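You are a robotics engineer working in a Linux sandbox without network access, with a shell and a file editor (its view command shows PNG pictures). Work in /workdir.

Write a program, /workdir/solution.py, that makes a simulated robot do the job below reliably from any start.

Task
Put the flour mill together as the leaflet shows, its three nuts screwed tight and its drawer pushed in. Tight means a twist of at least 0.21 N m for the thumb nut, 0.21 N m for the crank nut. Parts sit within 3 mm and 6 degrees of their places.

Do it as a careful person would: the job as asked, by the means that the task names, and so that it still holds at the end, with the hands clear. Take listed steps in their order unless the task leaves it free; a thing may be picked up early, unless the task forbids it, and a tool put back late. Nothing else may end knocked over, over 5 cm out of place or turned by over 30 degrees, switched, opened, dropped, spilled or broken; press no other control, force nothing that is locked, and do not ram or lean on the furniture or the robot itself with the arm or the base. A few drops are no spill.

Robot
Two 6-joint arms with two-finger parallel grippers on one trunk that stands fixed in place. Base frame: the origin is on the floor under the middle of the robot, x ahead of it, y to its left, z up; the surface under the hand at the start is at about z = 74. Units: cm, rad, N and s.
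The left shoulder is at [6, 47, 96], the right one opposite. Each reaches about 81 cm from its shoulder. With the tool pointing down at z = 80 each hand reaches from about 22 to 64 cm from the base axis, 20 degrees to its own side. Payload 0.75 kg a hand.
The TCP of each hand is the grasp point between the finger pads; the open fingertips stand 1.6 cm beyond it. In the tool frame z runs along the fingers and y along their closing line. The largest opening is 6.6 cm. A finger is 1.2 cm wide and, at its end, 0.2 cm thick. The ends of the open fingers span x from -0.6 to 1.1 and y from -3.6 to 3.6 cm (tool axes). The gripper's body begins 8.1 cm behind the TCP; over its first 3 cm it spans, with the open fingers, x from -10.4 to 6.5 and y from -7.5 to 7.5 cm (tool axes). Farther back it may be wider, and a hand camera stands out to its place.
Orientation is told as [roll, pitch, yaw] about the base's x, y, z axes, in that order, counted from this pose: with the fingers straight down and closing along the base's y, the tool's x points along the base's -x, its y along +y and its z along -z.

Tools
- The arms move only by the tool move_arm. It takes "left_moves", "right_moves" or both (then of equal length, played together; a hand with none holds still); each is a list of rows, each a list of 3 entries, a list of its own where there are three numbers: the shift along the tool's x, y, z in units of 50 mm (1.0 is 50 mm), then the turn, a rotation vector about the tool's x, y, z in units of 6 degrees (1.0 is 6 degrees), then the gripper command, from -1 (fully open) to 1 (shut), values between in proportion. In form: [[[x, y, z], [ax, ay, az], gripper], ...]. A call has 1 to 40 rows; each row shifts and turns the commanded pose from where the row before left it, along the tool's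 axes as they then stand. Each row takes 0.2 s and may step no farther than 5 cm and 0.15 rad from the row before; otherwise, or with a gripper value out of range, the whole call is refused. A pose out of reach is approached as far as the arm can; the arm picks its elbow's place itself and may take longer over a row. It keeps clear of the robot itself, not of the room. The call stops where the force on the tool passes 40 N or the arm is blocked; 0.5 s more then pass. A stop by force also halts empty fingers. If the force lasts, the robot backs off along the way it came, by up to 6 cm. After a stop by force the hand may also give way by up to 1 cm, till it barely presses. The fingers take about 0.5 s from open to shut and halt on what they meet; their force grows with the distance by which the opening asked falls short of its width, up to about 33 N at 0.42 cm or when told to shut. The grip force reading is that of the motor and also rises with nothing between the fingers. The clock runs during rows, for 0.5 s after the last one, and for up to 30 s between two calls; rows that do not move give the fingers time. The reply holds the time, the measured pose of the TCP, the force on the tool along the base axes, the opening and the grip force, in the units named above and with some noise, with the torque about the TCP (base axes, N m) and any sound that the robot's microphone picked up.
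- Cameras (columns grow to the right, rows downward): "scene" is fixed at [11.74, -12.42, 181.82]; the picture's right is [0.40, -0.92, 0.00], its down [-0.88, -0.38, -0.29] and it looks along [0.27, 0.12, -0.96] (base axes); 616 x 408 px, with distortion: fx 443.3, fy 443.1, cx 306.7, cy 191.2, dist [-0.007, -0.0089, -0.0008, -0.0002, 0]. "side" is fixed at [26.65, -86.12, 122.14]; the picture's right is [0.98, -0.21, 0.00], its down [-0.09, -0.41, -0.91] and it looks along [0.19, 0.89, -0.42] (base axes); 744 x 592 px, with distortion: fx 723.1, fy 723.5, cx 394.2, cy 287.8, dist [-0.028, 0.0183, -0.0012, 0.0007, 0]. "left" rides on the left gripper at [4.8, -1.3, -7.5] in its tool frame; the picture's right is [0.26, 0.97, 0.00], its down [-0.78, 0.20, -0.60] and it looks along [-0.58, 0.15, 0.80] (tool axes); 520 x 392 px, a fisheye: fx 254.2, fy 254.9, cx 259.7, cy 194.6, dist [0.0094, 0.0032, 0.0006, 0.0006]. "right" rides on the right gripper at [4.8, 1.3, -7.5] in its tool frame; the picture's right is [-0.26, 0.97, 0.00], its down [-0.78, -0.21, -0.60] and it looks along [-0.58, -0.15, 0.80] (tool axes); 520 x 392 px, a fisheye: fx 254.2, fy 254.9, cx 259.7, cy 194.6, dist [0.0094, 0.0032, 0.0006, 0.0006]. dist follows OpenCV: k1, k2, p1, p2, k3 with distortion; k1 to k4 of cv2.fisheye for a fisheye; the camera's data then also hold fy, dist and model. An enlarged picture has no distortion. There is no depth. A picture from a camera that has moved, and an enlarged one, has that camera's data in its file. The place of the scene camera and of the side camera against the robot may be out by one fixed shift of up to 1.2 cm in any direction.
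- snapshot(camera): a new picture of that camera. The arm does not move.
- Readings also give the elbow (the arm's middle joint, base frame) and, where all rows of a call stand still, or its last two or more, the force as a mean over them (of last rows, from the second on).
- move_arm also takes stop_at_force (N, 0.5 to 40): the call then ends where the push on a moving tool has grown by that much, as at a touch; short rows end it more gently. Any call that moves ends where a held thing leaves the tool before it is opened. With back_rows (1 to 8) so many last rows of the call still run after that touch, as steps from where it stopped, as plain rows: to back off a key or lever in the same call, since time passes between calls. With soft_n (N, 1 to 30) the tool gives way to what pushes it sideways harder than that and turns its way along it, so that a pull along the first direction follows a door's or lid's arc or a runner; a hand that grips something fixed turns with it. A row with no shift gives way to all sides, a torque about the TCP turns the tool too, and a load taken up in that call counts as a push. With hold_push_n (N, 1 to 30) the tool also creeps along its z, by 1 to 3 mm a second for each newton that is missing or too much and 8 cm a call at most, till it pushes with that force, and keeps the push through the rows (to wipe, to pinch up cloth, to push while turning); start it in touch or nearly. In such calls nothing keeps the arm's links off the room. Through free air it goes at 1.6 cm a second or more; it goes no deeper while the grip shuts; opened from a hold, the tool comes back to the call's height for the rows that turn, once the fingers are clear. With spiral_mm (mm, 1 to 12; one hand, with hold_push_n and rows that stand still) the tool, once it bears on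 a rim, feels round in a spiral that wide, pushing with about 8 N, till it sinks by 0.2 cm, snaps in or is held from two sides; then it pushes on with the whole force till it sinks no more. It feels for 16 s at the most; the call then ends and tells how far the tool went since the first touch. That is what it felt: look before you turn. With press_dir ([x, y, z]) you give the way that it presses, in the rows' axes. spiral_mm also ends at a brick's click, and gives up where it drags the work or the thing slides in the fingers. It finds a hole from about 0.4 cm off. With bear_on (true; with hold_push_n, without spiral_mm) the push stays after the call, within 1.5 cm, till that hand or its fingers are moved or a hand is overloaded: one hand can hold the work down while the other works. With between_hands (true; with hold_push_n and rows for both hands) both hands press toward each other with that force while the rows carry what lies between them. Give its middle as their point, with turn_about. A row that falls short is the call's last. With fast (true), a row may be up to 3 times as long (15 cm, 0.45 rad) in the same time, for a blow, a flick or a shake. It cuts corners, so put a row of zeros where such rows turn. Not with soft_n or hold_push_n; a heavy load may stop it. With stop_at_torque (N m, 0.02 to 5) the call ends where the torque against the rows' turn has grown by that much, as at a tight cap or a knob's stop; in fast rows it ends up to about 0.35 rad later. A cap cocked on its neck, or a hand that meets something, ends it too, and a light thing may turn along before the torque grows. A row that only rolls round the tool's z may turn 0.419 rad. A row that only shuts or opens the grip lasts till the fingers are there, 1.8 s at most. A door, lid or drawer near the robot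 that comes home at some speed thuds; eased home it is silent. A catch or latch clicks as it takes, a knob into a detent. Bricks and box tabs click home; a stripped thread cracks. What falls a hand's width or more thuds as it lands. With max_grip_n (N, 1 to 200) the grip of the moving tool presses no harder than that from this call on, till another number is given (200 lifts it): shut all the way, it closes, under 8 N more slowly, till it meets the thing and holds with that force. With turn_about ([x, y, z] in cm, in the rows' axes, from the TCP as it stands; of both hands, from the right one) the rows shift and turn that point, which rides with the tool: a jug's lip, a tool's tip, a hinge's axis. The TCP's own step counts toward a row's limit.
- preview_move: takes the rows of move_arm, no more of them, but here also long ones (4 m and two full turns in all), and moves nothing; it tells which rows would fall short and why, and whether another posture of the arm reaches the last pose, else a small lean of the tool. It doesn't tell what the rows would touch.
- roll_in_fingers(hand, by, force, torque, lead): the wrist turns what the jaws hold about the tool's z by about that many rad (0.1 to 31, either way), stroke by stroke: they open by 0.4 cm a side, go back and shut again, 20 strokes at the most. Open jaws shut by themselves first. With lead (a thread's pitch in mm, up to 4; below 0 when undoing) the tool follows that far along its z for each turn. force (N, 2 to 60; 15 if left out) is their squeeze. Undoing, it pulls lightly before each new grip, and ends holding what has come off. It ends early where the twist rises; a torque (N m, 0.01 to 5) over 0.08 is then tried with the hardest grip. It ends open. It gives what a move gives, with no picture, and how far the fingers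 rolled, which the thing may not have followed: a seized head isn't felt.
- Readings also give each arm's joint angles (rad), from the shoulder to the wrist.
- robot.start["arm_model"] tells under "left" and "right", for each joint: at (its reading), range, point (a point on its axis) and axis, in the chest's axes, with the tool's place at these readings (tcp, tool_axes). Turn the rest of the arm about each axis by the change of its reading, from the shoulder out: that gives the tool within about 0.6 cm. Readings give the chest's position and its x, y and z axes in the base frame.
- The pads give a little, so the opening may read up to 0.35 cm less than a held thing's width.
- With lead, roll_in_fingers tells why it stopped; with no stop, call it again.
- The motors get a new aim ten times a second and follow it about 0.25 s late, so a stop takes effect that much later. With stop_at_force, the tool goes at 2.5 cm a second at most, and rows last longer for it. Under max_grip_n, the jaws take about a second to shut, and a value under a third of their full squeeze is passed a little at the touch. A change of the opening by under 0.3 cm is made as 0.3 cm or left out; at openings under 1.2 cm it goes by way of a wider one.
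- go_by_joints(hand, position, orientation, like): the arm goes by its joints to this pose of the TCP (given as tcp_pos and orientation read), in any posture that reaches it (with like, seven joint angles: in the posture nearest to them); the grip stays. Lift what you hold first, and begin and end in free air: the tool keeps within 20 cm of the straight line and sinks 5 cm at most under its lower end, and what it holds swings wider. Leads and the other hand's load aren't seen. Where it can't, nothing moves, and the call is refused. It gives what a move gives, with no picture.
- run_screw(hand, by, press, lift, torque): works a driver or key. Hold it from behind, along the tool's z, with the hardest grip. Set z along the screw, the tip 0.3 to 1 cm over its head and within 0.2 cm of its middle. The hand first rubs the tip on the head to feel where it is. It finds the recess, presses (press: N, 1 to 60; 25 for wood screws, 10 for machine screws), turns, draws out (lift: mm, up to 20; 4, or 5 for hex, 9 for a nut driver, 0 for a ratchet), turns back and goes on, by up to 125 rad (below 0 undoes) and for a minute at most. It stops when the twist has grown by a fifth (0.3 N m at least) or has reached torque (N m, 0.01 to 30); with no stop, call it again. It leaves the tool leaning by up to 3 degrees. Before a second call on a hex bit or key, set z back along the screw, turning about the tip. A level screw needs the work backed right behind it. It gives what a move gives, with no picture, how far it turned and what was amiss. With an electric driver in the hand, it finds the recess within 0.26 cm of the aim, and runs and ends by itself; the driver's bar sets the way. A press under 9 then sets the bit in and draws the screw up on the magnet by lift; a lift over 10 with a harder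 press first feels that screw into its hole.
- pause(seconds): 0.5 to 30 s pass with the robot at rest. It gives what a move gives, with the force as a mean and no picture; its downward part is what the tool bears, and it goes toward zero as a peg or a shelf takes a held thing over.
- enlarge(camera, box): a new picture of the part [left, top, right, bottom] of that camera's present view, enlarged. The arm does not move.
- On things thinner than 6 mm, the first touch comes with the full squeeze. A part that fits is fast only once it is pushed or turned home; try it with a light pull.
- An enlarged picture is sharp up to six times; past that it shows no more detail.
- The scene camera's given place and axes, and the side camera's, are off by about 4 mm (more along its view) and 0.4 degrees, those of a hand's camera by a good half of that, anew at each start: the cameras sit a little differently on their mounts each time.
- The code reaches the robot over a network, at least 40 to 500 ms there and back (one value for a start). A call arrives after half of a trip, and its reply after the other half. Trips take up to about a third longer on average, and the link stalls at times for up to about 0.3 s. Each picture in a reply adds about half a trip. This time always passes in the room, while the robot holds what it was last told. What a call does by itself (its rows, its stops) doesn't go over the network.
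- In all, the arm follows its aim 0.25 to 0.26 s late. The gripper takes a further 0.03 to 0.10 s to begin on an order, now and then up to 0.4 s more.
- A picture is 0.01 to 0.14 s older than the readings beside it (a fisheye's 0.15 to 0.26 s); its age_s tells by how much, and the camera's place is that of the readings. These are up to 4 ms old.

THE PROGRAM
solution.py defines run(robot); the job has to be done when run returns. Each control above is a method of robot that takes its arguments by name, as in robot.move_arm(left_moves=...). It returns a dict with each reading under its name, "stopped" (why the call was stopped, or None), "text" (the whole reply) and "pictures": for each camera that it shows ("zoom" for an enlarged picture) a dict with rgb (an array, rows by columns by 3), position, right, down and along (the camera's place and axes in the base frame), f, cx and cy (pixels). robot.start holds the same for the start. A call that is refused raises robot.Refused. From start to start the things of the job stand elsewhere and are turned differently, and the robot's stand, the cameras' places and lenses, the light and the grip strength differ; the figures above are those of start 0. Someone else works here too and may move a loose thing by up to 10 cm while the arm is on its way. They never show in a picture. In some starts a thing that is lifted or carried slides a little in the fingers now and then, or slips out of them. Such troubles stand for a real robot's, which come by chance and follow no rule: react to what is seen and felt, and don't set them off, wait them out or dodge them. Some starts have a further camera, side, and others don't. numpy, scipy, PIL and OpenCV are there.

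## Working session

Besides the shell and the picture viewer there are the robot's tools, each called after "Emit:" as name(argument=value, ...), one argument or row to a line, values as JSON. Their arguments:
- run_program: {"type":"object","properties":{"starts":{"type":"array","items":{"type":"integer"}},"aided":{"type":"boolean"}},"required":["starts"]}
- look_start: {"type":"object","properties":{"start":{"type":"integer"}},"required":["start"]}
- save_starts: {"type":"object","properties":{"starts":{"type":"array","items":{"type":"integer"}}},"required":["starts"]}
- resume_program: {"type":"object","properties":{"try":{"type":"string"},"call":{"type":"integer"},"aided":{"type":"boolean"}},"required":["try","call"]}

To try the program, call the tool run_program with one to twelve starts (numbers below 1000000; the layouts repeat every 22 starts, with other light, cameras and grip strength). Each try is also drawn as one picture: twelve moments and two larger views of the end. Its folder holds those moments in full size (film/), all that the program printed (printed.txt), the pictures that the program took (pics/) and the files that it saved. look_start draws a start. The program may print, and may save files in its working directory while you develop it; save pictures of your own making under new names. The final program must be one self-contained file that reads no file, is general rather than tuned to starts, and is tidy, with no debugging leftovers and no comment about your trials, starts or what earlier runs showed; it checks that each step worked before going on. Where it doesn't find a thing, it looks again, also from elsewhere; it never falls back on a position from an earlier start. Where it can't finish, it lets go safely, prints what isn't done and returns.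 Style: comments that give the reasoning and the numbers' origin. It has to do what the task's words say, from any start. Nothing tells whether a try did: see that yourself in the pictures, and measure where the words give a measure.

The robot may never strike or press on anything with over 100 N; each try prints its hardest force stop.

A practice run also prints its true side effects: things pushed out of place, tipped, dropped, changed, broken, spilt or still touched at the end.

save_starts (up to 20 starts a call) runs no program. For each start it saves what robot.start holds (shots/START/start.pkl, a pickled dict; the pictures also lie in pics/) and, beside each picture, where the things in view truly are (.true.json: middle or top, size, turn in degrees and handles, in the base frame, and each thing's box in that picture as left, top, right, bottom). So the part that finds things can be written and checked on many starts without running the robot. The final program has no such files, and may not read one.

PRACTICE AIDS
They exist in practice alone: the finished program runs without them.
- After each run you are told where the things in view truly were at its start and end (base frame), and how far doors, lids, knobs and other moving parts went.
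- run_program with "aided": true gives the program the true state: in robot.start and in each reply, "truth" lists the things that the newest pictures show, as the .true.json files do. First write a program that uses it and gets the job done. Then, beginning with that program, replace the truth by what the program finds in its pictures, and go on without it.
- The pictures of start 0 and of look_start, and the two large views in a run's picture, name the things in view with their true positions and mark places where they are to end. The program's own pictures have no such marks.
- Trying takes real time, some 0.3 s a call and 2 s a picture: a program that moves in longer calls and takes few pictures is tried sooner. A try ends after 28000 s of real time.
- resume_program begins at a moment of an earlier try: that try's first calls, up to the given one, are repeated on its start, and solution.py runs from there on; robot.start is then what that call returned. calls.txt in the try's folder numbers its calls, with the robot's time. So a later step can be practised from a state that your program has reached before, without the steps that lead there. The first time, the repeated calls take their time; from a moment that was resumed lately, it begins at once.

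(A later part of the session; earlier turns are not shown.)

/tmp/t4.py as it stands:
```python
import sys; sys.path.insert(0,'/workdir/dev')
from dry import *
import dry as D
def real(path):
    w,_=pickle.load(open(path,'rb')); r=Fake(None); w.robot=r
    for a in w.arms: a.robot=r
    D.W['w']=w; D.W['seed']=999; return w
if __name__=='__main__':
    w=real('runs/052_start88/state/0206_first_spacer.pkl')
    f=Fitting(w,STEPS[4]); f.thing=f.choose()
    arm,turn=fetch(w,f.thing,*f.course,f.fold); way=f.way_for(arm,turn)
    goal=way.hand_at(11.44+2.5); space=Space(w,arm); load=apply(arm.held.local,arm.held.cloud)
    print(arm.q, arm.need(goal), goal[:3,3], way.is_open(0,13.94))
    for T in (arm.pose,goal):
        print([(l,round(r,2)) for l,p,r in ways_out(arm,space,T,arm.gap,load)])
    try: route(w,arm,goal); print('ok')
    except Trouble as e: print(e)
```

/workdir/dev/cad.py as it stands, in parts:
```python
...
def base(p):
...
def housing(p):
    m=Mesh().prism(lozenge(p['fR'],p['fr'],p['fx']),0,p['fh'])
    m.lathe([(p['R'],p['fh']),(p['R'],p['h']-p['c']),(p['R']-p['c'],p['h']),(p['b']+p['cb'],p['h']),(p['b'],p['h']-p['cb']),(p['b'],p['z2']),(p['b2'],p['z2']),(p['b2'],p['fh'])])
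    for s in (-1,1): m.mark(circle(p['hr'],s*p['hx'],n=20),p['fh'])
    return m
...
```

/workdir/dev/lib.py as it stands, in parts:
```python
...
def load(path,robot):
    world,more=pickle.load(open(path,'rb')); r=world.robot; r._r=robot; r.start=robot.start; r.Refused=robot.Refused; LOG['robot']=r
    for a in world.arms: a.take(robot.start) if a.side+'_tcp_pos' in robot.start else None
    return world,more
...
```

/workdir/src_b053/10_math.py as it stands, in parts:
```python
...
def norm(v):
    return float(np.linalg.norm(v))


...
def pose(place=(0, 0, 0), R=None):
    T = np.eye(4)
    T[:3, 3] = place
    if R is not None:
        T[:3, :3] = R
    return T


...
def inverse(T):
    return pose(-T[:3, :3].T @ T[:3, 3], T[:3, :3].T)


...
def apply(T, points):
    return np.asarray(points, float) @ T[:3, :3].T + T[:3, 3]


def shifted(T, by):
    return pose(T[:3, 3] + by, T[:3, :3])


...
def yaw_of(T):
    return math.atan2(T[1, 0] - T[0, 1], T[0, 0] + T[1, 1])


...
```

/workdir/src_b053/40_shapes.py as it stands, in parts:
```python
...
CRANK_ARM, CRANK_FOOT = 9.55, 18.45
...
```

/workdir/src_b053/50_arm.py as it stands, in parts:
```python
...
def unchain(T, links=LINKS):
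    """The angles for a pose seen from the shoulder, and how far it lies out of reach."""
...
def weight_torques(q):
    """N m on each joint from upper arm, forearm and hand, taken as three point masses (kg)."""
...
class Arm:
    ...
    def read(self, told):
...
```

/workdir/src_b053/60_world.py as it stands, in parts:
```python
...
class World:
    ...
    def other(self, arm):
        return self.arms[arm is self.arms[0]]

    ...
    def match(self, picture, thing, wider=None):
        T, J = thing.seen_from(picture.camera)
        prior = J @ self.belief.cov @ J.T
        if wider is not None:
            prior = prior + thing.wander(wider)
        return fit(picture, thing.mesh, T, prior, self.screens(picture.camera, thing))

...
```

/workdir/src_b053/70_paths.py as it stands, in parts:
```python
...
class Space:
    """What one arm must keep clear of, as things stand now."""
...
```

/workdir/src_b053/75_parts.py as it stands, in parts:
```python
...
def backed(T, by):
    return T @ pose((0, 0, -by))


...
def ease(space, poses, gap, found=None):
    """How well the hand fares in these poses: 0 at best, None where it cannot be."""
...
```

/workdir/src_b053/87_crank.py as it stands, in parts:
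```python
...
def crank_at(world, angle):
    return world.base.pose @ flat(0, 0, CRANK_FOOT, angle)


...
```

Emit:
resume_program(
  try="053_start103",
  call=238,
)

```text
start 103: the program ran to its end; ended at 361 s after 18 calls; force stops 1, the hardest at 40 N; side effects: fm shell is still touched; picture: runs/055_start103/film.png
truly, at the start (base frame, cm): flour mill base middle [54.3, 1.6, 83.5], turned -90.0 degrees; flour drawer middle [45.7, -44.6, 76.2], turned -29.0 degrees; bushing middle [60.1, 38.5, 76.9], turned -92.0 degrees; bushing middle [59.9, 32.5, 76.9], turned -92.0 degrees; spindle middle [66.5, 22.2, 82.1], turned -92.0 degrees; cone burr middle [59.1, 25.0, 77.6], turned -92.0 degrees; burr housing middle [46.9, -19.9, 76.3], turned 93.0 degrees; hopper middle [56.8, -21.2, 76.6], turned -96.0 degrees; spacer middle [67.6, 38.2, 80.4], turned -92.0 degrees; spacer middle [67.4, 32.2, 80.4], turned -92.0 degrees; bridge bar middle [52.4, 32.7, 77.2], turned -92.0 degrees; crank middle [60.2, -34.1, 76.9], turned -92.0 degrees; thumb nut middle [40.4, 4.5, 74.7], turned 142.0 degrees; thumb nut middle [41.0, -3.6, 74.7], turned -167.0 degrees; crank nut middle [52.5, 20.7, 77.3], turned 88.0 degrees; mill parts board middle [59.8, 29.5, 76.0], turned -92.0 degrees
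truly, at the end (base frame, cm): flour mill base middle [54.3, 1.6, 83.5], turned -90.0 degrees; flour drawer middle [45.7, -44.6, 76.2], turned -29.0 degrees; bushing middle [54.3, 1.5, 80.7], turned 5.0 degrees; bushing middle [59.9, 32.5, 76.9], turned -92.0 degrees; spindle middle [54.4, 1.5, 87.6], turned -42.0 degrees; cone burr middle [54.4, 1.5, 83.8], turned -132.0 degrees; burr housing middle [40.6, -10.2, 76.5], turned 64.0 degrees; hopper middle [56.8, -21.2, 76.6], turned -96.0 degrees; spacer middle [67.6, 38.2, 80.4], turned -92.0 degrees; spacer middle [67.4, 32.2, 80.4], turned -92.0 degrees; bridge bar middle [52.4, 32.7, 77.2], turned -92.0 degrees; crank middle [60.2, -34.1, 76.9], turned -92.0 degrees; thumb nut middle [40.4, 4.5, 74.7], turned 142.0 degrees; thumb nut middle [41.0, -3.6, 74.7], turned -167.0 degrees; crank nut middle [52.5, 20.7, 77.3], turned 88.0 degrees; flour mill leaflet middle [73.6, -22.4, 87.3], turned -88.0 degrees
w [ 0.    13.025  4.866 -0.56   0.208  0.009] play (array([-0.003, -0.044, -0.014,  0.002, -0.003, -0.002]), array([ 0.003, -0.009, -0.002,  0.007,  0.003,  0.002]))
0 [1.348 0.578 0.849 0.806] z 78.43 F [0.3, -1.5, -3.0] M [0.07, 0.12, 0.08] lead [-26.  -8.   7.  -4.]
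elbow [1.348 0.56  0.838 0.809] z 79.00 F [-4.3, 12.0, -1.3] M [-0.03, 0.0, -0.03] lead [-26. -10.  17.  -6.]
sh0 [1.344 0.56  0.843 0.808] z 79.27 F [-0.6, 0.4, -6.9] M [-0.18, 0.03, -0.11] lead [-43. -13.  13.  -6.]
sh1 [1.345 0.556 0.847 0.803] z 79.40 F [5.4, -14.0, -10.6] M [0.1, -0.01, 0.12] lead [-64. -12.   9.  -0.]
sh2 [1.346 0.554 0.846 0.806] z 79.45 F [6.9, -20.0, -14.8] M [0.04, 0.03, 0.03] lead [-84. -13.  10.  -3.]
sh3 [1.343 0.545 0.845 0.808] z 79.95 F [10.1, -28.8, -18.6] M [0.09, 0.08, 0.09] lead [-101.   -7.   11.   -5.]
sh4 STOP
sh4 [1.344 0.543 0.83  0.815] z 79.75 F [-4.3, 10.0, -1.5] M [-0.1, -0.08, -0.17] lead [-28.  -6.  12.  -8.]
el0 [1.343 0.548 0.832 0.812] z 79.70 F [1.6, -4.6, -2.7] M [0.12, 0.04, 0.14] lead [-26.   1.  10.  -5.]
el1 [1.345 0.566 0.833 0.811] z 78.89 F [-3.6, 9.2, -1.2] M [-0.13, -0.04, -0.13] lead [-28.  -6.   9.  -4.]
el2 [1.342 0.586 0.843 0.798] z 78.47 F [4.3, -11.2, -2.9] M [-0.02, 0.11, 0.19] lead [-26. -13.  -2.   9.]
el3 [1.343 0.584 0.841 0.802] z 78.44 F [4.5, -13.3, -0.5] M [-0.2, 0.25, 0.19] lead [-26.   1.   1.   4.]
el4 [1.342 0.587 0.846 0.801] z 78.43 F [5.8, -12.3, -0.8] M [-0.49, 0.08, -0.03] lead [-26.  10.  -4.   6.]
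both0 [1.331 0.607 0.848 0.801] z 78.44 F [6.7, -14.7, -3.2] M [-0.53, 0.04, -0.12] lead [-34.   9.  -6.   5.]
both1 [1.319 0.628 0.846 0.801] z 78.47 F [4.9, -15.7, -4.5] M [-0.47, 0.09, -0.1] lead [-42.   9.  -4.   6.]
both2 [1.305 0.65  0.844 0.804] z 78.57 F [6.6, -15.1, -7.3] M [-0.38, 0.04, -0.11] lead [-48.   7.  -2.   2.]
both3 [1.287 0.679 0.842 0.802] z 78.69 F [6.5, -15.8, -7.7] M [-0.21, 0.02, -0.06] lead [-50.  -2.  -1.   4.]
```

```bash
cd /workdir; cat runs/055_start103/printed.txt | cut -c1-200; grep -c "force on the tool" runs/05[23]_*/log.txt | grep -v ":0"
```

```text
w [ 0.    13.025  4.866 -0.56   0.208  0.009] play (array([-0.003, -0.044, -0.014,  0.002, -0.003, -0.002]), array([ 0.003, -0.009, -0.002,  0.007,  0.003,  0.002]))
0 [1.348 0.578 0.849 0.806] z 78.43 F [0.3, -1.5, -3.0] M [0.07, 0.12, 0.08] lead [-26.  -8.   7.  -4.]
elbow [1.348 0.56  0.838 0.809] z 79.00 F [-4.3, 12.0, -1.3] M [-0.03, 0.0, -0.03] lead [-26. -10.  17.  -6.]
sh0 [1.344 0.56  0.843 0.808] z 79.27 F [-0.6, 0.4, -6.9] M [-0.18, 0.03, -0.11] lead [-43. -13.  13.  -6.]
sh1 [1.345 0.556 0.847 0.803] z 79.40 F [5.4, -14.0, -10.6] M [0.1, -0.01, 0.12] lead [-64. -12.   9.  -0.]
sh2 [1.346 0.554 0.846 0.806] z 79.45 F [6.9, -20.0, -14.8] M [0.04, 0.03, 0.03] lead [-84. -13.  10.  -3.]
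sh3 [1.343 0.545 0.845 0.808] z 79.95 F [10.1, -28.8, -18.6] M [0.09, 0.08, 0.09] lead [-101.   -7.   11.   -5.]
sh4 STOP
sh4 [1.344 0.543 0.83  0.815] z 79.75 F [-4.3, 10.0, -1.5] M [-0.1, -0.08, -0.17] lead [-28.  -6.  12.  -8.]
el0 [1.343 0.548 0.832 0.812] z 79.70 F [1.6, -4.6, -2.7] M [0.12, 0.04, 0.14] lead [-26.   1.  10.  -5.]
el1 [1.345 0.566 0.833 0.811] z 78.89 F [-3.6, 9.2, -1.2] M [-0.13, -0.04, -0.13] lead [-28.  -6.   9.  -4.]
el2 [1.342 0.586 0.843 0.798] z 78.47 F [4.3, -11.2, -2.9] M [-0.02, 0.11, 0.19] lead [-26. -13.  -2.   9.]
el3 [1.343 0.584 0.841 0.802] z 78.44 F [4.5, -13.3, -0.5] M [-0.2, 0.25, 0.19] lead [-26.   1.   1.   4.]
el4 [1.342 0.587 0.846 0.801] z 78.43 F [5.8, -12.3, -0.8] M [-0.49, 0.08, -0.03] lead [-26.  10.  -4.   6.]
both0 [1.331 0.607 0.848 0.801] z 78.44 F [6.7, -14.7, -3.2] M [-0.53, 0.04, -0.12] lead [-34.   9.  -6.   5.]
both1 [1.319 0.628 0.846 0.801] z 78.47 F [4.9, -15.7, -4.5] M [-0.47, 0.09, -0.1] lead [-42.   9.  -4.   6.]
both2 [1.305 0.65  0.844 0.804] z 78.57 F [6.6, -15.1, -7.3] M [-0.38, 0.04, -0.11] lead [-48.   7.  -2.   2.]
both3 [1.287 0.679 0.842 0.802] z 78.69 F [6.5, -15.8, -7.7] M [-0.21, 0.02, -0.06] lead [-50.  -2.  -1.   4.]
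runs/053_start103/log.txt:15
runs/053_start107/log.txt:1
```

```bash
cd /workdir; export OMP_NUM_THREADS=1; cat > /tmp/t8.py <<'E'
import sys,json,glob,re; sys.path.insert(0,'/tmp')
from t4 import *
rows=[]
for run in sorted(glob.glob('/workdir/runs/05[0-3]_*')):
    st=glob.glob(run+'/state/*housing.pkl')
    if not st: continue
    try: w=real(st[0])
    except Exception as e: continue
    # pictures in order <-> snapshot/enlarge calls
    calls=[l.split() for l in open(run+'/calls.txt') if l[0].isdigit()]
    shots=[int(c[0]) for c in calls if c[3] in('snapshot','enlarge')]
    files=sorted([f for f in glob.glob(run+'/pics/*.json') if 'true' not in f and not os.path.basename(f).startswith('000')],key=lambda f:int(os.path.basename(f).split('_')[0]))
    if len(files)!=len(shots): print(run,len(files),len(shots)); continue
    of=dict(zip(shots,files))
    log=open(run+'/log.txt').read().splitlines()
    for i,l in enumerate(log):
        m=re.match(r'  take (housing|hopper|drawer|crank|burr) (left|right)',l)
        if not m: continue
        ns=[]
        for l2 in log[i+1:i+40]:
            if l2.startswith('!!') or 'take' in l2: break
            m2=re.match(r'   fit (\d+) '+m[1],l2)
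            if m2 and int(m2[1]) not in ns: ns.append(int(m2[1]))
        if len(ns)<4: continue
        arm=w.arms[m[2]=='right']; cam=w.cameras[m[2]]
        def q_of(n):
            f=of[n]; d=json.load(open(f))
            return np.array(d['position']),d,f
        # orientation from the full snapshot at the hover
        p0,d,f=q_of(ns[0])
        if not f.endswith(m[2]+'.json'): continue
        T=pose(d['position'],np.array([d['right'],d['down'],d['along']]).T)@inverse(cam.told)
        p2=q_of(ns[2])[0]; p3=q_of(ns[3])[0]
        grip=shifted(T,p2-p0)@pose((0,0,2.0)); q=unchain(shifted(grip,-arm.shoulder))[0]
        lift=(p3-p2-2*T[:3,2])[2]
        rows.append((m[1],weight_torques(q)[1],lift,q[1],q[2],norm((grip[:3,3]-arm.shoulder)[:2]),os.path.basename(run),m[2]))
for r in sorted(rows): print('%-8s tq %.1f lift %.2f q1 %.2f e %.2f reach %.0f %s %s'%r)
E
python3 /tmp/t8.py 2>&1 | awk '$1=="housing" || $3>11.5 || NF<6'
```

```text
burr     tq 11.7 lift 2.66 q1 1.12 e 0.98 reach 58 053_start104 right
burr     tq 11.7 lift 2.69 q1 1.16 e 0.82 reach 54 053_start98 left
burr     tq 11.7 lift 2.76 q1 1.11 e 0.99 reach 58 050_start82 right
burr     tq 11.8 lift 2.35 q1 1.18 e 0.82 reach 54 050_start76 left
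burr     tq 11.8 lift 2.87 q1 1.12 e 0.97 reach 58 050_start82 right
burr     tq 11.8 lift 2.42 q1 1.20 e 0.87 reach 56 050_start77 right
burr     tq 11.9 lift 3.15 q1 1.14 e 0.93 reach 59 050_start68 right
burr     tq 12.0 lift 2.80 q1 1.15 e 0.91 reach 60 053_start90 right
burr     tq 12.0 lift 2.53 q1 1.10 e 0.94 reach 63 050_start82 left
burr     tq 12.2 lift 2.78 q1 1.16 e 0.87 reach 63 050_start81 left
burr     tq 12.4 lift 2.76 q1 1.21 e 0.73 reach 63 053_start104 left
burr     tq 13.3 lift 3.01 q1 1.34 e 0.47 reach 70 053_start93 right
burr     tq 13.4 lift 2.83 q1 1.35 e 0.44 reach 71 050_start71 right
burr     tq 13.4 lift 2.38 q1 1.36 e 0.53 reach 73 053_start99 right
crank    tq 11.7 lift 2.72 q1 1.24 e 0.84 reach 52 050_start86 left
crank    tq 11.7 lift 2.82 q1 1.17 e 0.90 reach 56 053_start89 left
crank    tq 12.0 lift 2.78 q1 1.18 e 0.82 reach 57 050_start81 right
crank    tq 12.1 lift 3.07 q1 1.14 e 0.89 reach 60 053_start100 right
crank    tq 12.1 lift 3.12 q1 1.15 e 0.87 reach 60 050_start78 right
crank    tq 12.3 lift 3.13 q1 1.18 e 0.86 reach 63 053_start107 right
drawer   tq 12.3 lift 3.06 q1 1.13 e 0.89 reach 63 053_start92 left
hopper   tq 12.0 lift 3.31 q1 1.17 e 0.87 reach 56 050_start86 right
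hopper   tq 12.1 lift 2.96 q1 1.14 e 0.92 reach 61 053_start95 left
hopper   tq 12.1 lift 2.82 q1 1.20 e 0.78 reach 56 050_start78 right
housing  tq 7.6 lift 2.66 q1 0.70 e 1.95 reach 38 053_start104 right
housing  tq 7.7 lift 2.73 q1 0.70 e 1.94 reach 38 050_start82 right
housing  tq 8.1 lift 2.27 q1 0.76 e 1.77 reach 35 050_start87 right
housing  tq 8.3 lift 2.64 q1 0.79 e 1.73 reach 35 050_start76 right
housing  tq 8.3 lift 2.53 q1 0.80 e 1.72 reach 35 053_start98 right
housing  tq 8.5 lift 2.73 q1 0.83 e 1.65 reach 33 050_start77 right
housing  tq 8.5 lift 2.73 q1 0.83 e 1.65 reach 34 050_start80 right
housing  tq 8.6 lift 2.81 q1 0.78 e 1.77 reach 44 050_start78 right
housing  tq 9.0 lift 2.74 q1 0.88 e 1.54 reach 38 053_start105 right
housing  tq 9.2 lift 2.36 q1 0.93 e 1.43 reach 33 053_start99 right
housing  tq 9.3 lift 2.65 q1 0.88 e 1.55 reach 42 053_start89 left
housing  tq 9.3 lift 2.33 q1 0.90 e 1.41 reach 35 053_start89 right
housing  tq 9.5 lift 2.45 q1 0.94 e 1.40 reach 37 050_start71 right
housing  tq 9.5 lift 2.68 q1 0.95 e 1.39 reach 36 050_start80 right
housing  tq 9.7 lift 2.68 q1 0.92 e 1.52 reach 48 050_start81 left
housing  tq 9.8 lift 2.97 q1 0.87 e 1.57 reach 52 053_start92 left
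housing  tq 9.9 lift 2.57 q1 0.90 e 1.49 reach 49 050_start81 right
housing  tq 9.9 lift 2.60 q1 0.87 e 1.56 reach 52 050_start70 left
housing  tq 9.9 lift 2.66 q1 1.01 e 1.24 reach 37 050_start77 right
housing  tq 10.0 lift 2.45 q1 0.93 e 1.43 reach 48 050_start81 right
housing  tq 10.0 lift 2.41 q1 1.00 e 1.26 reach 39 053_start93 right
housing  tq 10.2 lift 2.33 q1 0.90 e 1.48 reach 54 053_start95 left
housing  tq 10.3 lift 2.50 q1 1.03 e 1.23 reach 43 050_start71 right
housing  tq 10.3 lift 2.66 q1 1.03 e 1.22 reach 43 053_start93 right
housing  tq 10.4 lift 2.28 q1 1.04 e 1.17 reach 43 053_start95 right
housing  tq 10.4 lift 2.55 q1 1.01 e 1.25 reach 46 053_start107 right
housing  tq 10.5 lift 2.49 q1 1.07 e 1.13 reach 42 050_start86 right
housing  tq 10.6 lift 2.47 q1 1.06 e 1.14 reach 44 053_start100 right
housing  tq 10.6 lift 2.88 q1 1.11 e 1.05 reach 40 053_start90 right
housing  tq 10.6 lift 2.35 q1 1.00 e 1.29 reach 52 053_start103 right
housing  tq 10.7 lift 2.65 q1 1.12 e 1.02 reach 40 050_start68 right
housing  tq 10.8 lift 2.37 q1 1.00 e 1.33 reach 56 053_start100 right
housing  tq 11.0 lift 2.21 q1 1.14 e 0.98 reach 45 053_start107 right
housing  tq 11.8 lift 2.23 q1 1.15 e 1.02 reach 61 050_start86 left
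housing  tq 11.9 lift 2.46 q1 1.20 e 0.88 reach 58 050_start86 right
housing  tq 12.1 lift 2.29 q1 1.21 e 0.84 reach 60 050_start78 left
housing  tq 12.2 lift 2.26 q1 1.20 e 0.86 reach 62 052_start88 left
housing  tq 13.1 lift 0.28 q1 1.36 e 0.57 reach 69 053_start103 left
```

```bash
cd /workdir; export OMP_NUM_THREADS=1; cat > /tmp/t9.py <<'E'
import sys; sys.path.insert(0,'/tmp')
from t4 import *
w=real('runs/053_start100/state/1304_crank_nut.pkl')
crank,=w.all('crank'); print(w.base.pose[:3,3],yaw_of(w.base.pose)/DEG,yaw_of(crank.local)/DEG, yaw_of(w.all('spindle')[0].local)/DEG)
for arm in w.arms:
    space=Space(w,arm,without=(crank,w.other(arm)))
    print(arm.side)
    for a in range(-180,180,15):
        best=[]
        for hold in KNOB_HOLDS:
            T=crank_at(w,a*DEG)@hold.hand
            e=ease(space,[T,backed(T,HOVER)],hold.opening); e2=ease(space,[T,backed(T,3)],hold.opening)
            if e2 is not None: best.append((round(e2,1),None if e is None else round(e,1),repr(hold)))
        best.sort(reverse=True,key=lambda b:b[0]); print(a,apply(crank_at(w,a*DEG),(CRANK_ARM,0,4)),len(best),best[:2])
E
python3 /tmp/t9.py; sed -n '/##### crank /,/##### crank nut/p' runs/053_start100/log.txt | grep -v "   fit" | head -20; grep -n "def crank_mesh" -A12 src/40_shapes.py; grep -n "CRANK_ARM *[,=]" src/*.py | head -3
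```

```text
[54.47  5.01 74.01] -60.57051793278872 29.280823960271327 -151.19508439774222
left
-180 [49.73 13.25 96.48] 32 [(np.float64(-0.0), np.float64(-0.0), '(165,25 toll 0.3)'), (np.float64(-0.0), np.float64(-0.0), '(180,35 toll 0.0)')]
-165 [47.74 11.75 96.47] 36 [(np.float64(-0.0), np.float64(-0.0), '(150,25 toll 0.3)'), (np.float64(-0.0), np.float64(-0.0), '(165,35 toll 0.0)')]
-150 [46.2   9.79 96.46] 34 [(np.float64(-0.0), np.float64(-0.0), '(135,25 toll 0.3)'), (np.float64(-0.0), np.float64(-0.0), '(150,35 toll 0.0)')]
-135 [45.23  7.5  96.45] 33 [(np.float64(-0.0), np.float64(-0.0), '(120,25 toll 0.3)'), (np.float64(-0.0), np.float64(-0.0), '(135,35 toll 0.0)')]
-120 [44.88  5.03 96.44] 29 [(np.float64(-0.0), np.float64(-0.0), '(105,25 toll 0.3)'), (np.float64(-0.0), np.float64(-0.0), '(120,35 toll 0.0)')]
-105 [45.18  2.55 96.43] 25 [(np.float64(-0.0), np.float64(-0.0), '(105,35 toll 0.0)'), (np.float64(-0.0), np.float64(-0.0), '(105,42 toll 0.1)')]
-90 [46.11  0.24 96.43] 20 [(np.float64(-0.0), np.float64(-0.0), '(75,35 toll 0.0)'), (np.float64(-0.0), np.float64(-0.0), '(90,35 toll 0.0)')]
-75 [47.61 -1.75 96.42] 12 [(np.float64(-0.0), np.float64(-0.0), '(75,42 toll 0.1)'), (np.float64(-0.0), np.float64(-0.0), '(90,35 toll 0.0)')]
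-60 [49.57 -3.29 96.42] 8 [(np.float64(-0.0), np.float64(-0.0), '(75,42 toll 0.1)'), (np.float64(-0.1), np.float64(-0.1), '(60,42 toll 0.1)')]
-45 [51.86 -4.27 96.42] 3 [(np.float64(-0.7), np.float64(-0.7), '(60,42 toll 0.1)'), (np.float64(-0.9), np.float64(-0.9), '(45,42 toll 0.1)')]
-30 [54.33 -4.62 96.43] 0 []
-15 [56.81 -4.32 96.43] 0 []
0 [59.12 -3.39 96.44] 0 []
15 [61.11 -1.89 96.45] 0 []
30 [62.65  0.07 96.46] 0 []
45 [63.62  2.37 96.47] 0 []
60 [63.97  4.84 96.48] 0 []
75 [63.67  7.31 96.48] 0 []
90 [62.74  9.62 96.49] 3 [(np.float64(-0.4), np.float64(-0.4), '(-60,42 toll 0.1)'), (np.float64(-0.6), np.float64(-0.6), '(-75,42 toll 0.1)')]
105 [61.25 11.62 96.49] 9 [(np.float64(-0.0), np.float64(-0.0), '(-90,42 toll 0.1)'), (np.float64(-0.0), np.float64(-0.0), '(-75,42 toll 0.1)')]
120 [59.28 13.15 96.5 ] 17 [(np.float64(-0.0), np.float64(-0.0), '(-105,35 toll 0.0)'), (np.float64(-0.0), np.float64(-0.0), '(-105,42 toll 0.1)')]
135 [56.99 14.13 96.49] 21 [(np.float64(-0.0), np.float64(-0.0), '(-135,35 toll 0.0)'), (np.float64(-0.0), np.float64(-0.0), '(-120,35 toll 0.0)')]
150 [54.52 14.48 96.49] 26 [(np.float64(-0.0), np.float64(-0.0), '(-150,25 toll 0.3)'), (np.float64(-0.0), np.float64(-0.0), '(-135,35 toll 0.0)')]
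165 [52.05 14.18 96.48] 30 [(np.float64(-0.0), np.float64(-0.0), '(-165,35 toll 0.0)'), (np.float64(-0.0), np.float64(-0.0), '(-165,25 toll 0.3)')]
right
-180 [49.73 13.25 96.48] 0 []
-165 [47.74 11.75 96.47] 0 []
-150 [46.2   9.79 96.46] 4 [(np.float64(-0.3), np.float64(-0.3), '(-90,42 toll 0.1)'), (np.float64(-0.4), np.float64(-0.4), '(-105,42 toll 0.1)')]
-135 [45.23  7.5  96.45] 10 [(np.float64(-0.0), np.float64(-0.0), '(-120,42 toll 0.1)'), (np.float64(-0.0), np.float64(-0.0), '(-105,42 toll 0.1)')]
-120 [44.88  5.03 96.44] 18 [(np.float64(-0.0), np.float64(-0.0), '(-150,35 toll 0.0)'), (np.float64(-0.0), np.float64(-0.0), '(-135,35 toll 0.0)')]
-105 [45.18  2.55 96.43] 22 [(np.float64(-0.0), np.float64(-0.0), '(-165,35 toll 0.0)'), (np.float64(-0.0), np.float64(-0.0), '(-150,35 toll 0.0)')]
-90 [46.11  0.24 96.43] 24 [(np.float64(-0.0), np.float64(-0.0), '(180,35 toll 0.0)'), (np.float64(-0.0), np.float64(-0.0), '(-165,35 toll 0.0)')]
-75 [47.61 -1.75 96.42] 25 [(np.float64(-0.0), np.float64(-0.0), '(165,35 toll 0.0)'), (np.float64(-0.0), np.float64(-0.0), '(165,25 toll 0.3)')]
-60 [49.57 -3.29 96.42] 25 [(np.float64(-0.0), np.float64(-0.0), '(150,35 toll 0.0)'), (np.float64(-0.0), np.float64(-0.0), '(150,25 toll 0.3)')]
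-45 [51.86 -4.27 96.42] 23 [(np.float64(-0.0), np.float64(-0.0), '(135,35 toll 0.0)'), (np.float64(-0.0), np.float64(-0.0), '(150,35 toll 0.0)')]
-30 [54.33 -4.62 96.43] 19 [(np.float64(-0.0), np.float64(-0.0), '(105,35 toll 0.0)'), (np.float64(-0.0), np.float64(-0.0), '(120,35 toll 0.0)')]
-15 [56.81 -4.32 96.43] 12 [(np.float64(-0.0), np.float64(-0.0), '(105,42 toll 0.1)'), (np.float64(-0.1), np.float64(-0.1), '(90,42 toll 0.1)')]
0 [59.12 -3.39 96.44] 7 [(np.float64(-0.1), np.float64(-0.1), '(90,42 toll 0.1)'), (np.float64(-0.1), np.float64(-0.1), '(105,42 toll 0.1)')]
15 [61.11 -1.89 96.45] 2 [(np.float64(-1.0), np.float64(-1.0), '(90,42 toll 0.1)'), (np.float64(-1.3), np.float64(-1.3), '(75,42 toll 0.1)')]
30 [62.65  0.07 96.46] 0 []
45 [63.62  2.37 96.47] 0 []
60 [63.97  4.84 96.48] 0 []
75 [63.67  7.31 96.48] 0 []
90 [62.74  9.62 96.49] 0 []
105 [61.25 11.62 96.49] 0 []
120 [59.28 13.15 96.5 ] 0 []
135 [56.99 14.13 96.49] 0 []
150 [54.52 14.48 96.49] 0 []
165 [52.05 14.18 96.48] 0 []
##### crank clock 1886.6 cpu 170
== saved 1237 crank clock 1886.6
  aside crank [40.    7.89] -90 0
  take crank right (180,22 toll 0.3) -1.12 0 0
      sink 0.66 -> 0.36 push 0 [0.12 0.02 0.36] [0.03 0.25 0.21] [-7.3, -8.7, 1.3]
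      sink 0.36 -> 0.06 push 0 [0.15 0.15 0.29] [0.26 0.1  0.09] [2.4, 2.8, 0.5]
  take crank left (0,42 toll 0.4) -1.98 0 180
  gate 3.05
      sink 4.57 -> 3.80 push 0 [0.08 0.12 3.53] [-0.03  0.3   0.08] [0.7, -1.7, 2.5]
      sink 3.41 -> 3.11 push 0 [ 0.02 -0.01  3.27] [-0.15  0.46  0.18] [2.3, -1.4, 2.4]
      sink 3.27 -> 2.97 push 0 [ 0.04 -0.04  2.94] [-0.05  0.75  0.19] [-3.6, 3.6, 0.1]
      sink 2.94 -> 2.64 push 0 [-0.04 -0.02  2.49] [-0.04  0.86  0.12] [4.1, -3.9, 2.4]
  gate 1.77
      over [-0.02 -0.04  2.3 ] [-0.09  0.42  0.25]
      over [-0.02 -0.02  1.88] [0.01 0.7  0.27]
      sink 1.88 -> 1.58 push 0 [ 0.05 -0.04  1.64] [-0.01  0.54  0.3 ] [3.3, -2.1, 2.5]
      sink 1.64 -> 1.34 push 0 [-0.02 -0.01  1.29] [-0.09  0.65  0.26] [3.5, -3.3, 1.8]
      sink 1.29 -> 0.10 push 0 [0.04 0.06 0.09] [-0.35 -0.05 -0.01] [10.0, -9.8, -1.5]
   seat [0.07 0.06 0.  ] [-0.39 -0.49  0.14]
   check crank -0.04 -0.06 0.14 3.6 29
72:def crank_mesh():
73-    """The hub is at the origin, the knob on the x axis."""
74-    mesh = Mesh().lathe([(0, 0), (1.08, 0), (1.08, 1.8), (0, 1.8)]).mark(rectangle(0.72, 0.72), 1.8)
75-    mesh.prism(rectangle(CRANK_ARM - 1.2, 1.3, x=CRANK_ARM / 2 + 0.1), 1.15, 1.69)
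76-    mesh.lathe([(0, 0), (0.875, 0), (0.875, 1.8), (0, 1.8)], CRANK_ARM, n=24)
77-    return mesh.lathe([(0.65, 1.8), (0.93, 3.04), (1.3, 4.03), (1.3, 5.14), (1.09, 5.41), (0.65, 5.8), (0, 5.8)],
78-                      CRANK_ARM, n=24, creases=False)
79-
80-
81-def thumb_nut_mesh():
82-    return Mesh().lathe([(0.33, 0), (0.77, 0), (0.77, 0.5), (1.4, 0.5), (1.4, 1.42), (1.32, 1.5),
83-                         (0.41, 1.5), (0.33, 1.42), (0.33, 0)])
84-
src/40_shapes.py:7:CRANK_ARM, CRANK_FOOT = 9.55, 18.45
src/40_shapes.py:76:    mesh.lathe([(0, 0), (0.875, 0), (0.875, 1.8), (0, 1.8)], CRANK_ARM, n=24)
src/40_shapes.py:78:                      CRANK_ARM, n=24, creases=False)
```

```bash
cd /workdir; for s in 89 99 95 92; do echo "== $s"; awk '/##### first thumb/{f=1} /##### drawer/{f=0} f' runs/053_start$s/log.txt | grep "stroke\|swing\|#####\|is tight\|^!!" | awk '/stroke/{ if ($3<0.15) printf "%s/%s ", $5,$7; next} {print ""; print}' | cut -c1-900; done; grep -n "FINGER\b\|CORNER\|^PAD\|TIP" src/40_shapes.py | head
```

```text
== 89

##### first thumb nut clock 699.5 cpu 82

!! the thumb nut is not where it was call 461 clock 710.9

   swing left [ 97.5   63.75  30.    -3.75 -37.5 ] idle [0.04 0.01 0.04 0.06]
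2.53/0.04 2.53/0.04 2.53/0.01 2.53/0.01 2.53/0.02 2.53/0.04 2.53/0.01 2.53/0.02 2.53/0.09 2.53/0.02 2.53/0.03 2.53/0.05 2.53/0.11 2.53/0.26 2.51/0.21 2.60/0.09 
!! the left arm was stopped: stopped in row 5 (left hand): the held thing left the tool; the commanded pose is now the measured one call 626 clock 1038.1
2.53/0.19 2.51/0.19 2.60/0.09 
!! the left arm was stopped: stopped in row 5 (left hand): the held thing left the tool; the commanded pose is now the measured one call 640 clock 1061.1
2.53/0.15 2.51/0.20 2.53/0.04 
!! the left arm was stopped: stopped in row 5 (left hand): the held thing left the tool; the commanded pose is now the measured one call 652 clock 1082.8

A thumb nut is tight: it stood a twist of 0.26 N m.

##### second thumb nut clock 1087.7 cpu 96

   swing right [180.  147.5 115.   82.5] idle [0.05 0.02 0.1 ]
2.53/-0.01 2.53/0.01 2.53/0.07 2.53/-0.01 2.53/0.04 2.53/0.02 2.53/0.02 2.53/0.02 2.53/0.07 2.53/-0.02 2.53/0.01 2.53/0.03 2.53/0.01 2.53/0.01 2.53/0.06 2.53/0.05 2.53/0.00 2.53/0.06 2.53/0.14 2.53/0.27 2.62/0.15 2.60/0.21 2.58/-0.19 2.62/0.13 2.58/0.24 2.60/-0.05 2.65/0.11 2.58/0.17 2.62/-0.10 2.62/0.11 
!! the right arm was stopped: stopped in row 5 (right hand): the held thing left the tool; the commanded pose is now the measured one call 908 clock 1538.2
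2.62/-0.06 2.71/0.17 2.62/0.34 
A thumb nut is tight: it stood a twist of 0.34 N m.

##### crank clock 1560.2 cpu 111

##### crank nut clock 1665.0 cpu 120

   swing left [ 67.5  30.   -7.5 -45. ] idle [0.03 0.   0.1 ]
2.74/-0.05 2.76/0.01 2.74/0.09 2.74/0.03 2.76/-0.03 2.76/0.11 2.74/0.04 2.76/0.05 2.76/0.18 2.76/0.16 
!! the crank nut is not seen on its thread call 1197 clock 2061.0

   swing left [ 67.5  30.   -7.5 -45. ] idle [0.06 0.04 0.07]
2.76/0.17 2.74/0.24 2.74/0.25 2.76/0.15 2.76/0.22 2.74/0.16 2.74/0.13 2.69/0.22 2.69/0.22 2.74/0.17 2.71/0.23 2.69/0.20 2.74/0.27 2.71/0.27 
A crank nut is tight: it stood a twist of 0.27 N m.
== 99

##### first thumb nut clock 798.7 cpu 128

   swing left [ 82.5  45.    7.5 -30. ] idle [0.07 0.08 0.04]
2.70/0.08 2.52/0.09 2.52/0.04 2.52/0.08 2.66/0.04 2.52/0.03 2.52/0.12 2.70/0.05 2.70/0.00 2.70/0.12 2.52/0.06 2.52/0.17 2.63/0.40 2.63/0.12 1.87/0.01 
!! the left arm was stopped: stopped in row 3 (left hand): the held thing left the tool; the commanded pose is now the measured one call 798 clock 1104.2

A thumb nut is tight: it stood a twist of 0.40 N m.

##### second thumb nut clock 1108.2 cpu 136

   swing right [180.  142.5 105.   67.5] idle [0.04 0.01 0.02]
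2.52/0.07 2.70/0.00 2.70/0.01 2.70/0.08 2.52/0.10 2.52/-0.02 2.52/0.10 2.70/0.04 2.70/0.01 2.70/0.04 2.56/0.01 2.52/0.01 2.52/0.09 2.70/0.14 2.52/0.25 2.56/0.11 2.56/-0.02 2.52/0.16 2.02/0.07 2.56/0.02 2.48/0.13 1.76/0.10 2.56/-0.06 2.52/0.16 1.87/0.03 2.59/-0.02 2.66/0.07 2.70/0.26 2.56/-0.09 2.52/0.18 1.91/0.01 2.59/0.02 2.56/0.12 1.94/0.04 2.59/-0.02 2.56/0.13 1.94/0.03 2.48/0.29 1.87/0.10 
!! the right arm was stopped: stopped in row 4 (right hand): the held thing left the tool; the commanded pose is now the measured one call 1087 clock 1564.5

A thumb nut is tight: it stood a twist of 0.29 N m.

##### crank clock 1568.5 cpu 151

!! the right arm was stopped: stopped in row 6 (right hand): the held thing left the tool; the commanded pose is now the measured one call 1105 clock 1588.9

##### crank nut clock 1675.2 cpu 185

   swing right [180.   148.12 116.25  84.37  52.5 ] idle [0.04 0.02 0.01 0.05]
2.74/0.04 2.74/0.02 2.74/0.05 2.74/0.07 2.74/0.07 2.74/0.06 2.74/0.05 2.74/0.08 2.74/0.09 2.74/0.11 2.74/0.11 2.74/0.21 2.74/0.25 2.74/0.26 2.74/0.33 2.70/0.46 
!! the crank nut is not seen on its thread call 1401 clock 2052.1

   swing right [180.   148.12 116.25  84.37  52.5 ] idle [0.08 0.01 0.06 0.  ]
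2.74/0.40 
A crank nut is tight: it stood a twist of 0.40 N m.
== 95

##### first thumb nut clock 579.7 cpu 89

   swing left [ 97.5   63.75  30.    -3.75 -37.5 ] idle [0.   0.03 0.02 0.07]
2.52/0.06 2.52/0.05 2.52/0.03 2.52/0.07 2.52/0.04 2.52/0.05 2.52/0.07 2.52/0.05 2.52/-0.02 2.52/0.18 2.59/0.38 2.44/0.38 
A thumb nut is tight: it stood a twist of 0.38 N m.

##### second thumb nut clock 855.8 cpu 96

   swing left [105.    73.12  41.25   9.37 -22.5 ] idle [0.05 0.02 0.02 0.06]
2.52/0.04 2.52/0.01 2.52/0.02 2.52/0.04 2.52/0.01 2.63/-0.01 2.59/0.02 2.55/0.06 2.55/0.02 2.59/0.00 2.59/-0.04 2.52/0.07 2.52/0.02 2.52/-0.01 2.52/0.00 2.52/0.05 2.52/-0.01 2.52/0.06 2.55/0.29 2.74/0.25 2.55/0.49 
A thumb nut is tight: it stood a twist of 0.49 N m.

##### crank clock 1155.8 cpu 105

##### crank nut clock 1242.5 cpu 110

   swing left [ 67.5  37.5   7.5 -22.5 -52.5] idle [-0.01  0.03  0.06  0.04]
2.74/0.07 2.74/0.08 2.74/0.06 2.74/0.05 2.74/0.03 2.74/0.06 2.74/0.03 2.74/0.01 2.74/0.02 2.74/0.09 2.74/0.06 2.74/0.03 2.74/0.11 2.74/0.11 2.74/0.12 2.74/0.19 2.74/0.25 2.74/0.33 2.74/0.29 
A crank nut is tight: it stood a twist of 0.33 N m.
== 92

##### first thumb nut clock 632.0 cpu 75

   swing left [112.5  75.   37.5   0. ] idle [-0.04  0.06  0.04]
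2.50/0.08 2.68/0.08 2.68/0.04 2.68/0.11 2.52/0.07 2.50/0.03 2.50/0.09 2.68/0.08 2.68/0.03 2.68/0.11 2.50/0.07 2.50/0.05 2.50/0.07 2.68/0.11 2.68/0.11 2.52/0.52 
A thumb nut is tight: it stood a twist of 0.52 N m.

##### second thumb nut clock 958.6 cpu 83

   swing right [210. 175. 140. 105.] idle [0.06 0.05 0.08]
2.68/0.01 2.62/0.03 2.52/0.02 2.52/0.10 2.66/0.01 2.52/0.02 2.52/0.03 2.68/0.02 2.68/0.00 2.68/0.03 2.68/0.04 2.66/0.01 2.66/0.01 2.50/0.04 2.50/0.08 2.50/0.31 2.54/0.58 
A thumb nut is tight: it stood a twist of 0.58 N m.

##### crank clock 1322.1 cpu 94

##### crank nut clock 1420.1 cpu 101

   swing left [90.  57.5 25.  -7.5] idle [0.   0.07 0.05]
2.72/0.06 2.72/0.08 2.72/-0.04 2.72/0.11 2.72/0.06 2.72/0.02 2.72/0.07 2.72/0.07 2.72/0.02 2.72/0.11 2.72/0.06 2.72/0.00 2.72/0.12 2.72/0.09 2.72/0.08 2.72/0.14 2.72/0.17 2.72/0.23 2.72/0.35 2.72/0.39 
A crank nut is tight: it stood a twist of 0.39 N m.
114:FINGER = [(-8.1, -1.86, 1.98, 2.58), (-6.0, -1.82, 1.95, 2.56), (-5.75, -2.35, 2.42, 2.56),
117:TIP, PAD_X, WIDEST = 1.554, 0.33, 6.6
118:PAD = (PAD_X, 0, TIP)
119:CORNER = (0.847, 0, TIP)           # the corner of the fingertips that is lowest when the hand is tilted
128:            return side * (gap / 2 - 0.01 + 0.1 * (TIP - max(z, -6.0)))
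130:        for z, a, b, back in FINGER:
```

```bash
cd /workdir; ls runs/053_start89/pics | tail -5; ls runs/053_start89/pics | grep -c true; grep -n "true" -r dev/*.py | head -5; sed -n '/##### crank nut/,/##### drawer/p' runs/053_start89/log.txt | tail -60 | cut -c1-140
```

```text
987_zoom.png
990_zoom.json
990_zoom.png
998_right.json
998_right.png
0
dev/cad.py:81:def true_pose(t):
dev/dry.py:27:            br,sp=true_pose(get('bridge bar')[0]),true_pose(get('spindle')[0])
dev/fitcad.py:46:            pic=Picture(o[k]); T0=inverse(pic.told)@true_pose(o['truth'][k[2]])
dev/hid.py:8:    obs=[dict(n=NAMES[t['name']],m=getattr(cad,NAMES[t['name']])(P[NAMES[t['name']]]),T0=true_pose(t),T=true_pose(t)) for t in o['truth'] if t['name'] in NAMES and t['name'] not in('spindle',)]
dev/hid.py:41:        s=v['s']; true=v['C']@v['M']; e=untwist(inverse(s['T'])@true); A=adj(inverse(v['M']))
   fit 1180 crank nut le f 507 sup 0.37 odd 5.0 n  129 d [ -0.1  -0.5   0.    0.5  -0.2 -10.3] 0.03s
   fit 1180 crank nut le f 507 sup 0.51 odd 5.8 n  129 d [-0.4 -0.7 -0.   0.5 -0.4 -7.7] 0.03s
   stroke h 0.07 gap 2.76 twist -0.03 tight 0.00
   stroke h 0.06 gap 2.76 twist 0.11 tight 0.00
   stroke h 0.05 gap 2.74 twist 0.04 tight 0.00
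   fit 1189 mill      le f 500 sup 0.54 odd 2.3 n  467 d [ 0.3 -1.2  0.  -0.3 -0.1  0.3] 0.14s
   fit 1189 crank nut le f 500 sup 0.66 odd 7.4 n  132 d [-0.8 -0.4  0.1  0.5 -0.4 16.9] 0.03s
   stroke h 0.06 gap 2.76 twist 0.05 tight 0.00
   stroke h 0.05 gap 2.76 twist 0.18 tight 0.00
   stroke h 0.04 gap 2.76 twist 0.16 tight 0.00
   fit 1197 mill      le f 491 sup 0.54 odd 1.7 n  457 d [ 0.9 -1.   0.3 -0.2 -0.   0.3] 0.13s
   fit 1197 crank nut le f 491 sup 0.35 odd 4.1 n  129 d [ -0.1  -0.5   0.3   0.4  -0.2 -10.6] 0.02s
!! the crank nut is not seen on its thread call 1197 clock 2061.0
      truth: crank [47.2, -0.4, 95.5] yaw -91.0 tilt 1
      truth: crank nut [47.3, 4.5, 95.7] yaw 88.0 tilt 1
crank nut: the crank nut is not seen on its thread; trying again
   fit 1206 leaflet   ri f 254 sup 0.69 odd 1.6 n  166 d [ 0.4 -0.1  1.   0.1  0.   0. ] 0.03s
   fit 1206 mill      ri f 254 sup 0.41 odd 1.6 n  347 d [ 0.1  0.8 -0.5  0.1 -0.   0. ] 0.11s
   fit 1207 mill      ri f 720 sup 0.59 odd 2.5 n  302 d [ 0.1 -0.5  0.2  0.   0.   0.1] 0.12s
   fit 1207 crank     ri f 720 sup 0.51 odd 2.4 n  297 d [ 0.7 -0.1  1.1 -0.7  0.8 -3.6] 0.08s
   fit 1210 mill      ri f 748 sup 0.57 odd 0.8 n  264 d [-0.  -0.1 -0.   0.   0.   0.1] 0.14s
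   fit 1210 crank     ri f 748 sup 0.50 odd 1.1 n  249 d [ 0.   0.   0.1  0.1  0.1 -0. ] 0.05s
      behind 0.16009247362608953
   fit 1220 mill      le f 254 sup 0.54 odd 0.4 n  464 d [ 0.4 -0.3 -0.  -0.  -0.  -0. ] 0.13s
   fit 1221 mill      le f 668 sup 0.65 odd 1.9 n  427 d [-0.1 -0.5  0.2 -0.2 -0.1  0. ] 0.12s
   fit 1221 crank nut le f 668 sup 0.57 odd 8.3 n  125 d [ 0.5  0.8 -0.4 -0.6  0.5 -2.9] 0.02s
   fit 1221 crank nut le f 668 sup 0.65 odd 7.2 n  133 d [ 0.6  0.8 -0.3 -0.5  0.6 -2.2] 0.02s
   swing left [ 67.5  30.   -7.5 -45. ] idle [0.06 0.04 0.07]
   fit 1228 mill      le f 495 sup 0.60 odd 1.6 n  464 d [-0.4 -1.3  0.2 -0.2 -0.  -0.2] 0.13s
   fit 1228 crank nut le f 495 sup 0.66 odd 3.8 n  131 d [ 0.2  0.4 -0.2 -0.2  0.4  0.2] 0.02s
   stroke h 0.00 gap 2.76 twist 0.17 tight 0.00
   stroke h 0.00 gap 2.74 twist 0.24 tight 0.16
   stroke h 0.00 gap 2.74 twist 0.25 tight 0.36
   fit 1239 mill      le f 513 sup 0.50 odd 1.7 n  485 d [-0.5 -1.4  0.2 -0.2  0.1 -0.3] 0.13s
   fit 1239 crank nut le f 513 sup 0.58 odd 2.2 n  132 d [-0.3  0.   0.1  0.  -0.1  9. ] 0.03s
   stroke h 0.00 gap 2.76 twist 0.15 tight 0.36
   stroke h 0.00 gap 2.76 twist 0.22 tight 0.44
   stroke h 0.00 gap 2.74 twist 0.16 tight 0.44
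   fit 1247 mill      le f 496 sup 0.52 odd 1.4 n  471 d [-0.3 -1.2  0.1 -0.2  0.1 -0.1] 0.14s
   fit 1247 crank nut le f 496 sup 0.58 odd 2.3 n  130 d [-0.3  0.  -0.  -0.1 -0.1 -1.6] 0.03s
   stroke h 0.00 gap 2.74 twist 0.13 tight 0.44
   stroke h 0.00 gap 2.69 twist 0.22 tight 0.52
   stroke h 0.00 gap 2.69 twist 0.22 tight 0.60
   fit 1255 mill      le f 498 sup 0.52 odd 1.2 n  461 d [-0.2 -0.9  0.3 -0.2  0.1  0. ] 0.13s
   fit 1255 crank nut le f 498 sup 0.57 odd 3.8 n  131 d [-0.4 -0.1  0.   0.1 -0.3 -2.4] 0.02s
   stroke h 0.00 gap 2.74 twist 0.17 tight 0.60
   stroke h 0.00 gap 2.71 twist 0.23 tight 0.72
   stroke h 0.00 gap 2.69 twist 0.20 tight 0.72
   fit 1264 mill      le f 505 sup 0.51 odd 1.0 n  471 d [ 0.2 -0.8  0.2 -0.2  0.   0.1] 0.15s
   fit 1264 crank nut le f 505 sup 0.57 odd 3.3 n  135 d [-0.4 -0.1 -0.1  0.1 -0.3 -2.1] 0.02s
   stroke h -0.00 gap 2.74 twist 0.27 tight 1.00
   stroke h -0.00 gap 2.71 twist 0.27 tight 1.28
   fit 1271 mill      le f 635 sup 0.63 odd 1.8 n  457 d [ 0.  -0.3 -0.7 -0.2  0.1  0.2] 0.16s
   fit 1271 crank nut le f 635 sup 0.55 odd 5.1 n  128 d [-0.6  0.3  0.2 -0.2 -0.3  3.6] 0.03s
A crank nut is tight: it stood a twist of 0.27 N m.
   fit 1277 mill      ri f 768 sup 0.58 odd 1.2 n  252 d [-0.2 -0.2  0.1  0.   0.   0.2] 0.16s
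   fit 1277 crank     ri f 768 sup 0.52 odd 2.4 n  270 d [ 0.3  0.3  1.2  0.4  1.4 -1.3] 0.08s
      truth: crank [47.3, -0.7, 95.3] yaw -88.0 tilt 1
      truth: crank nut [47.1, 4.2, 95.7] yaw 2.0 tilt 1
##### drawer clock 2212.1 cpu 156
```

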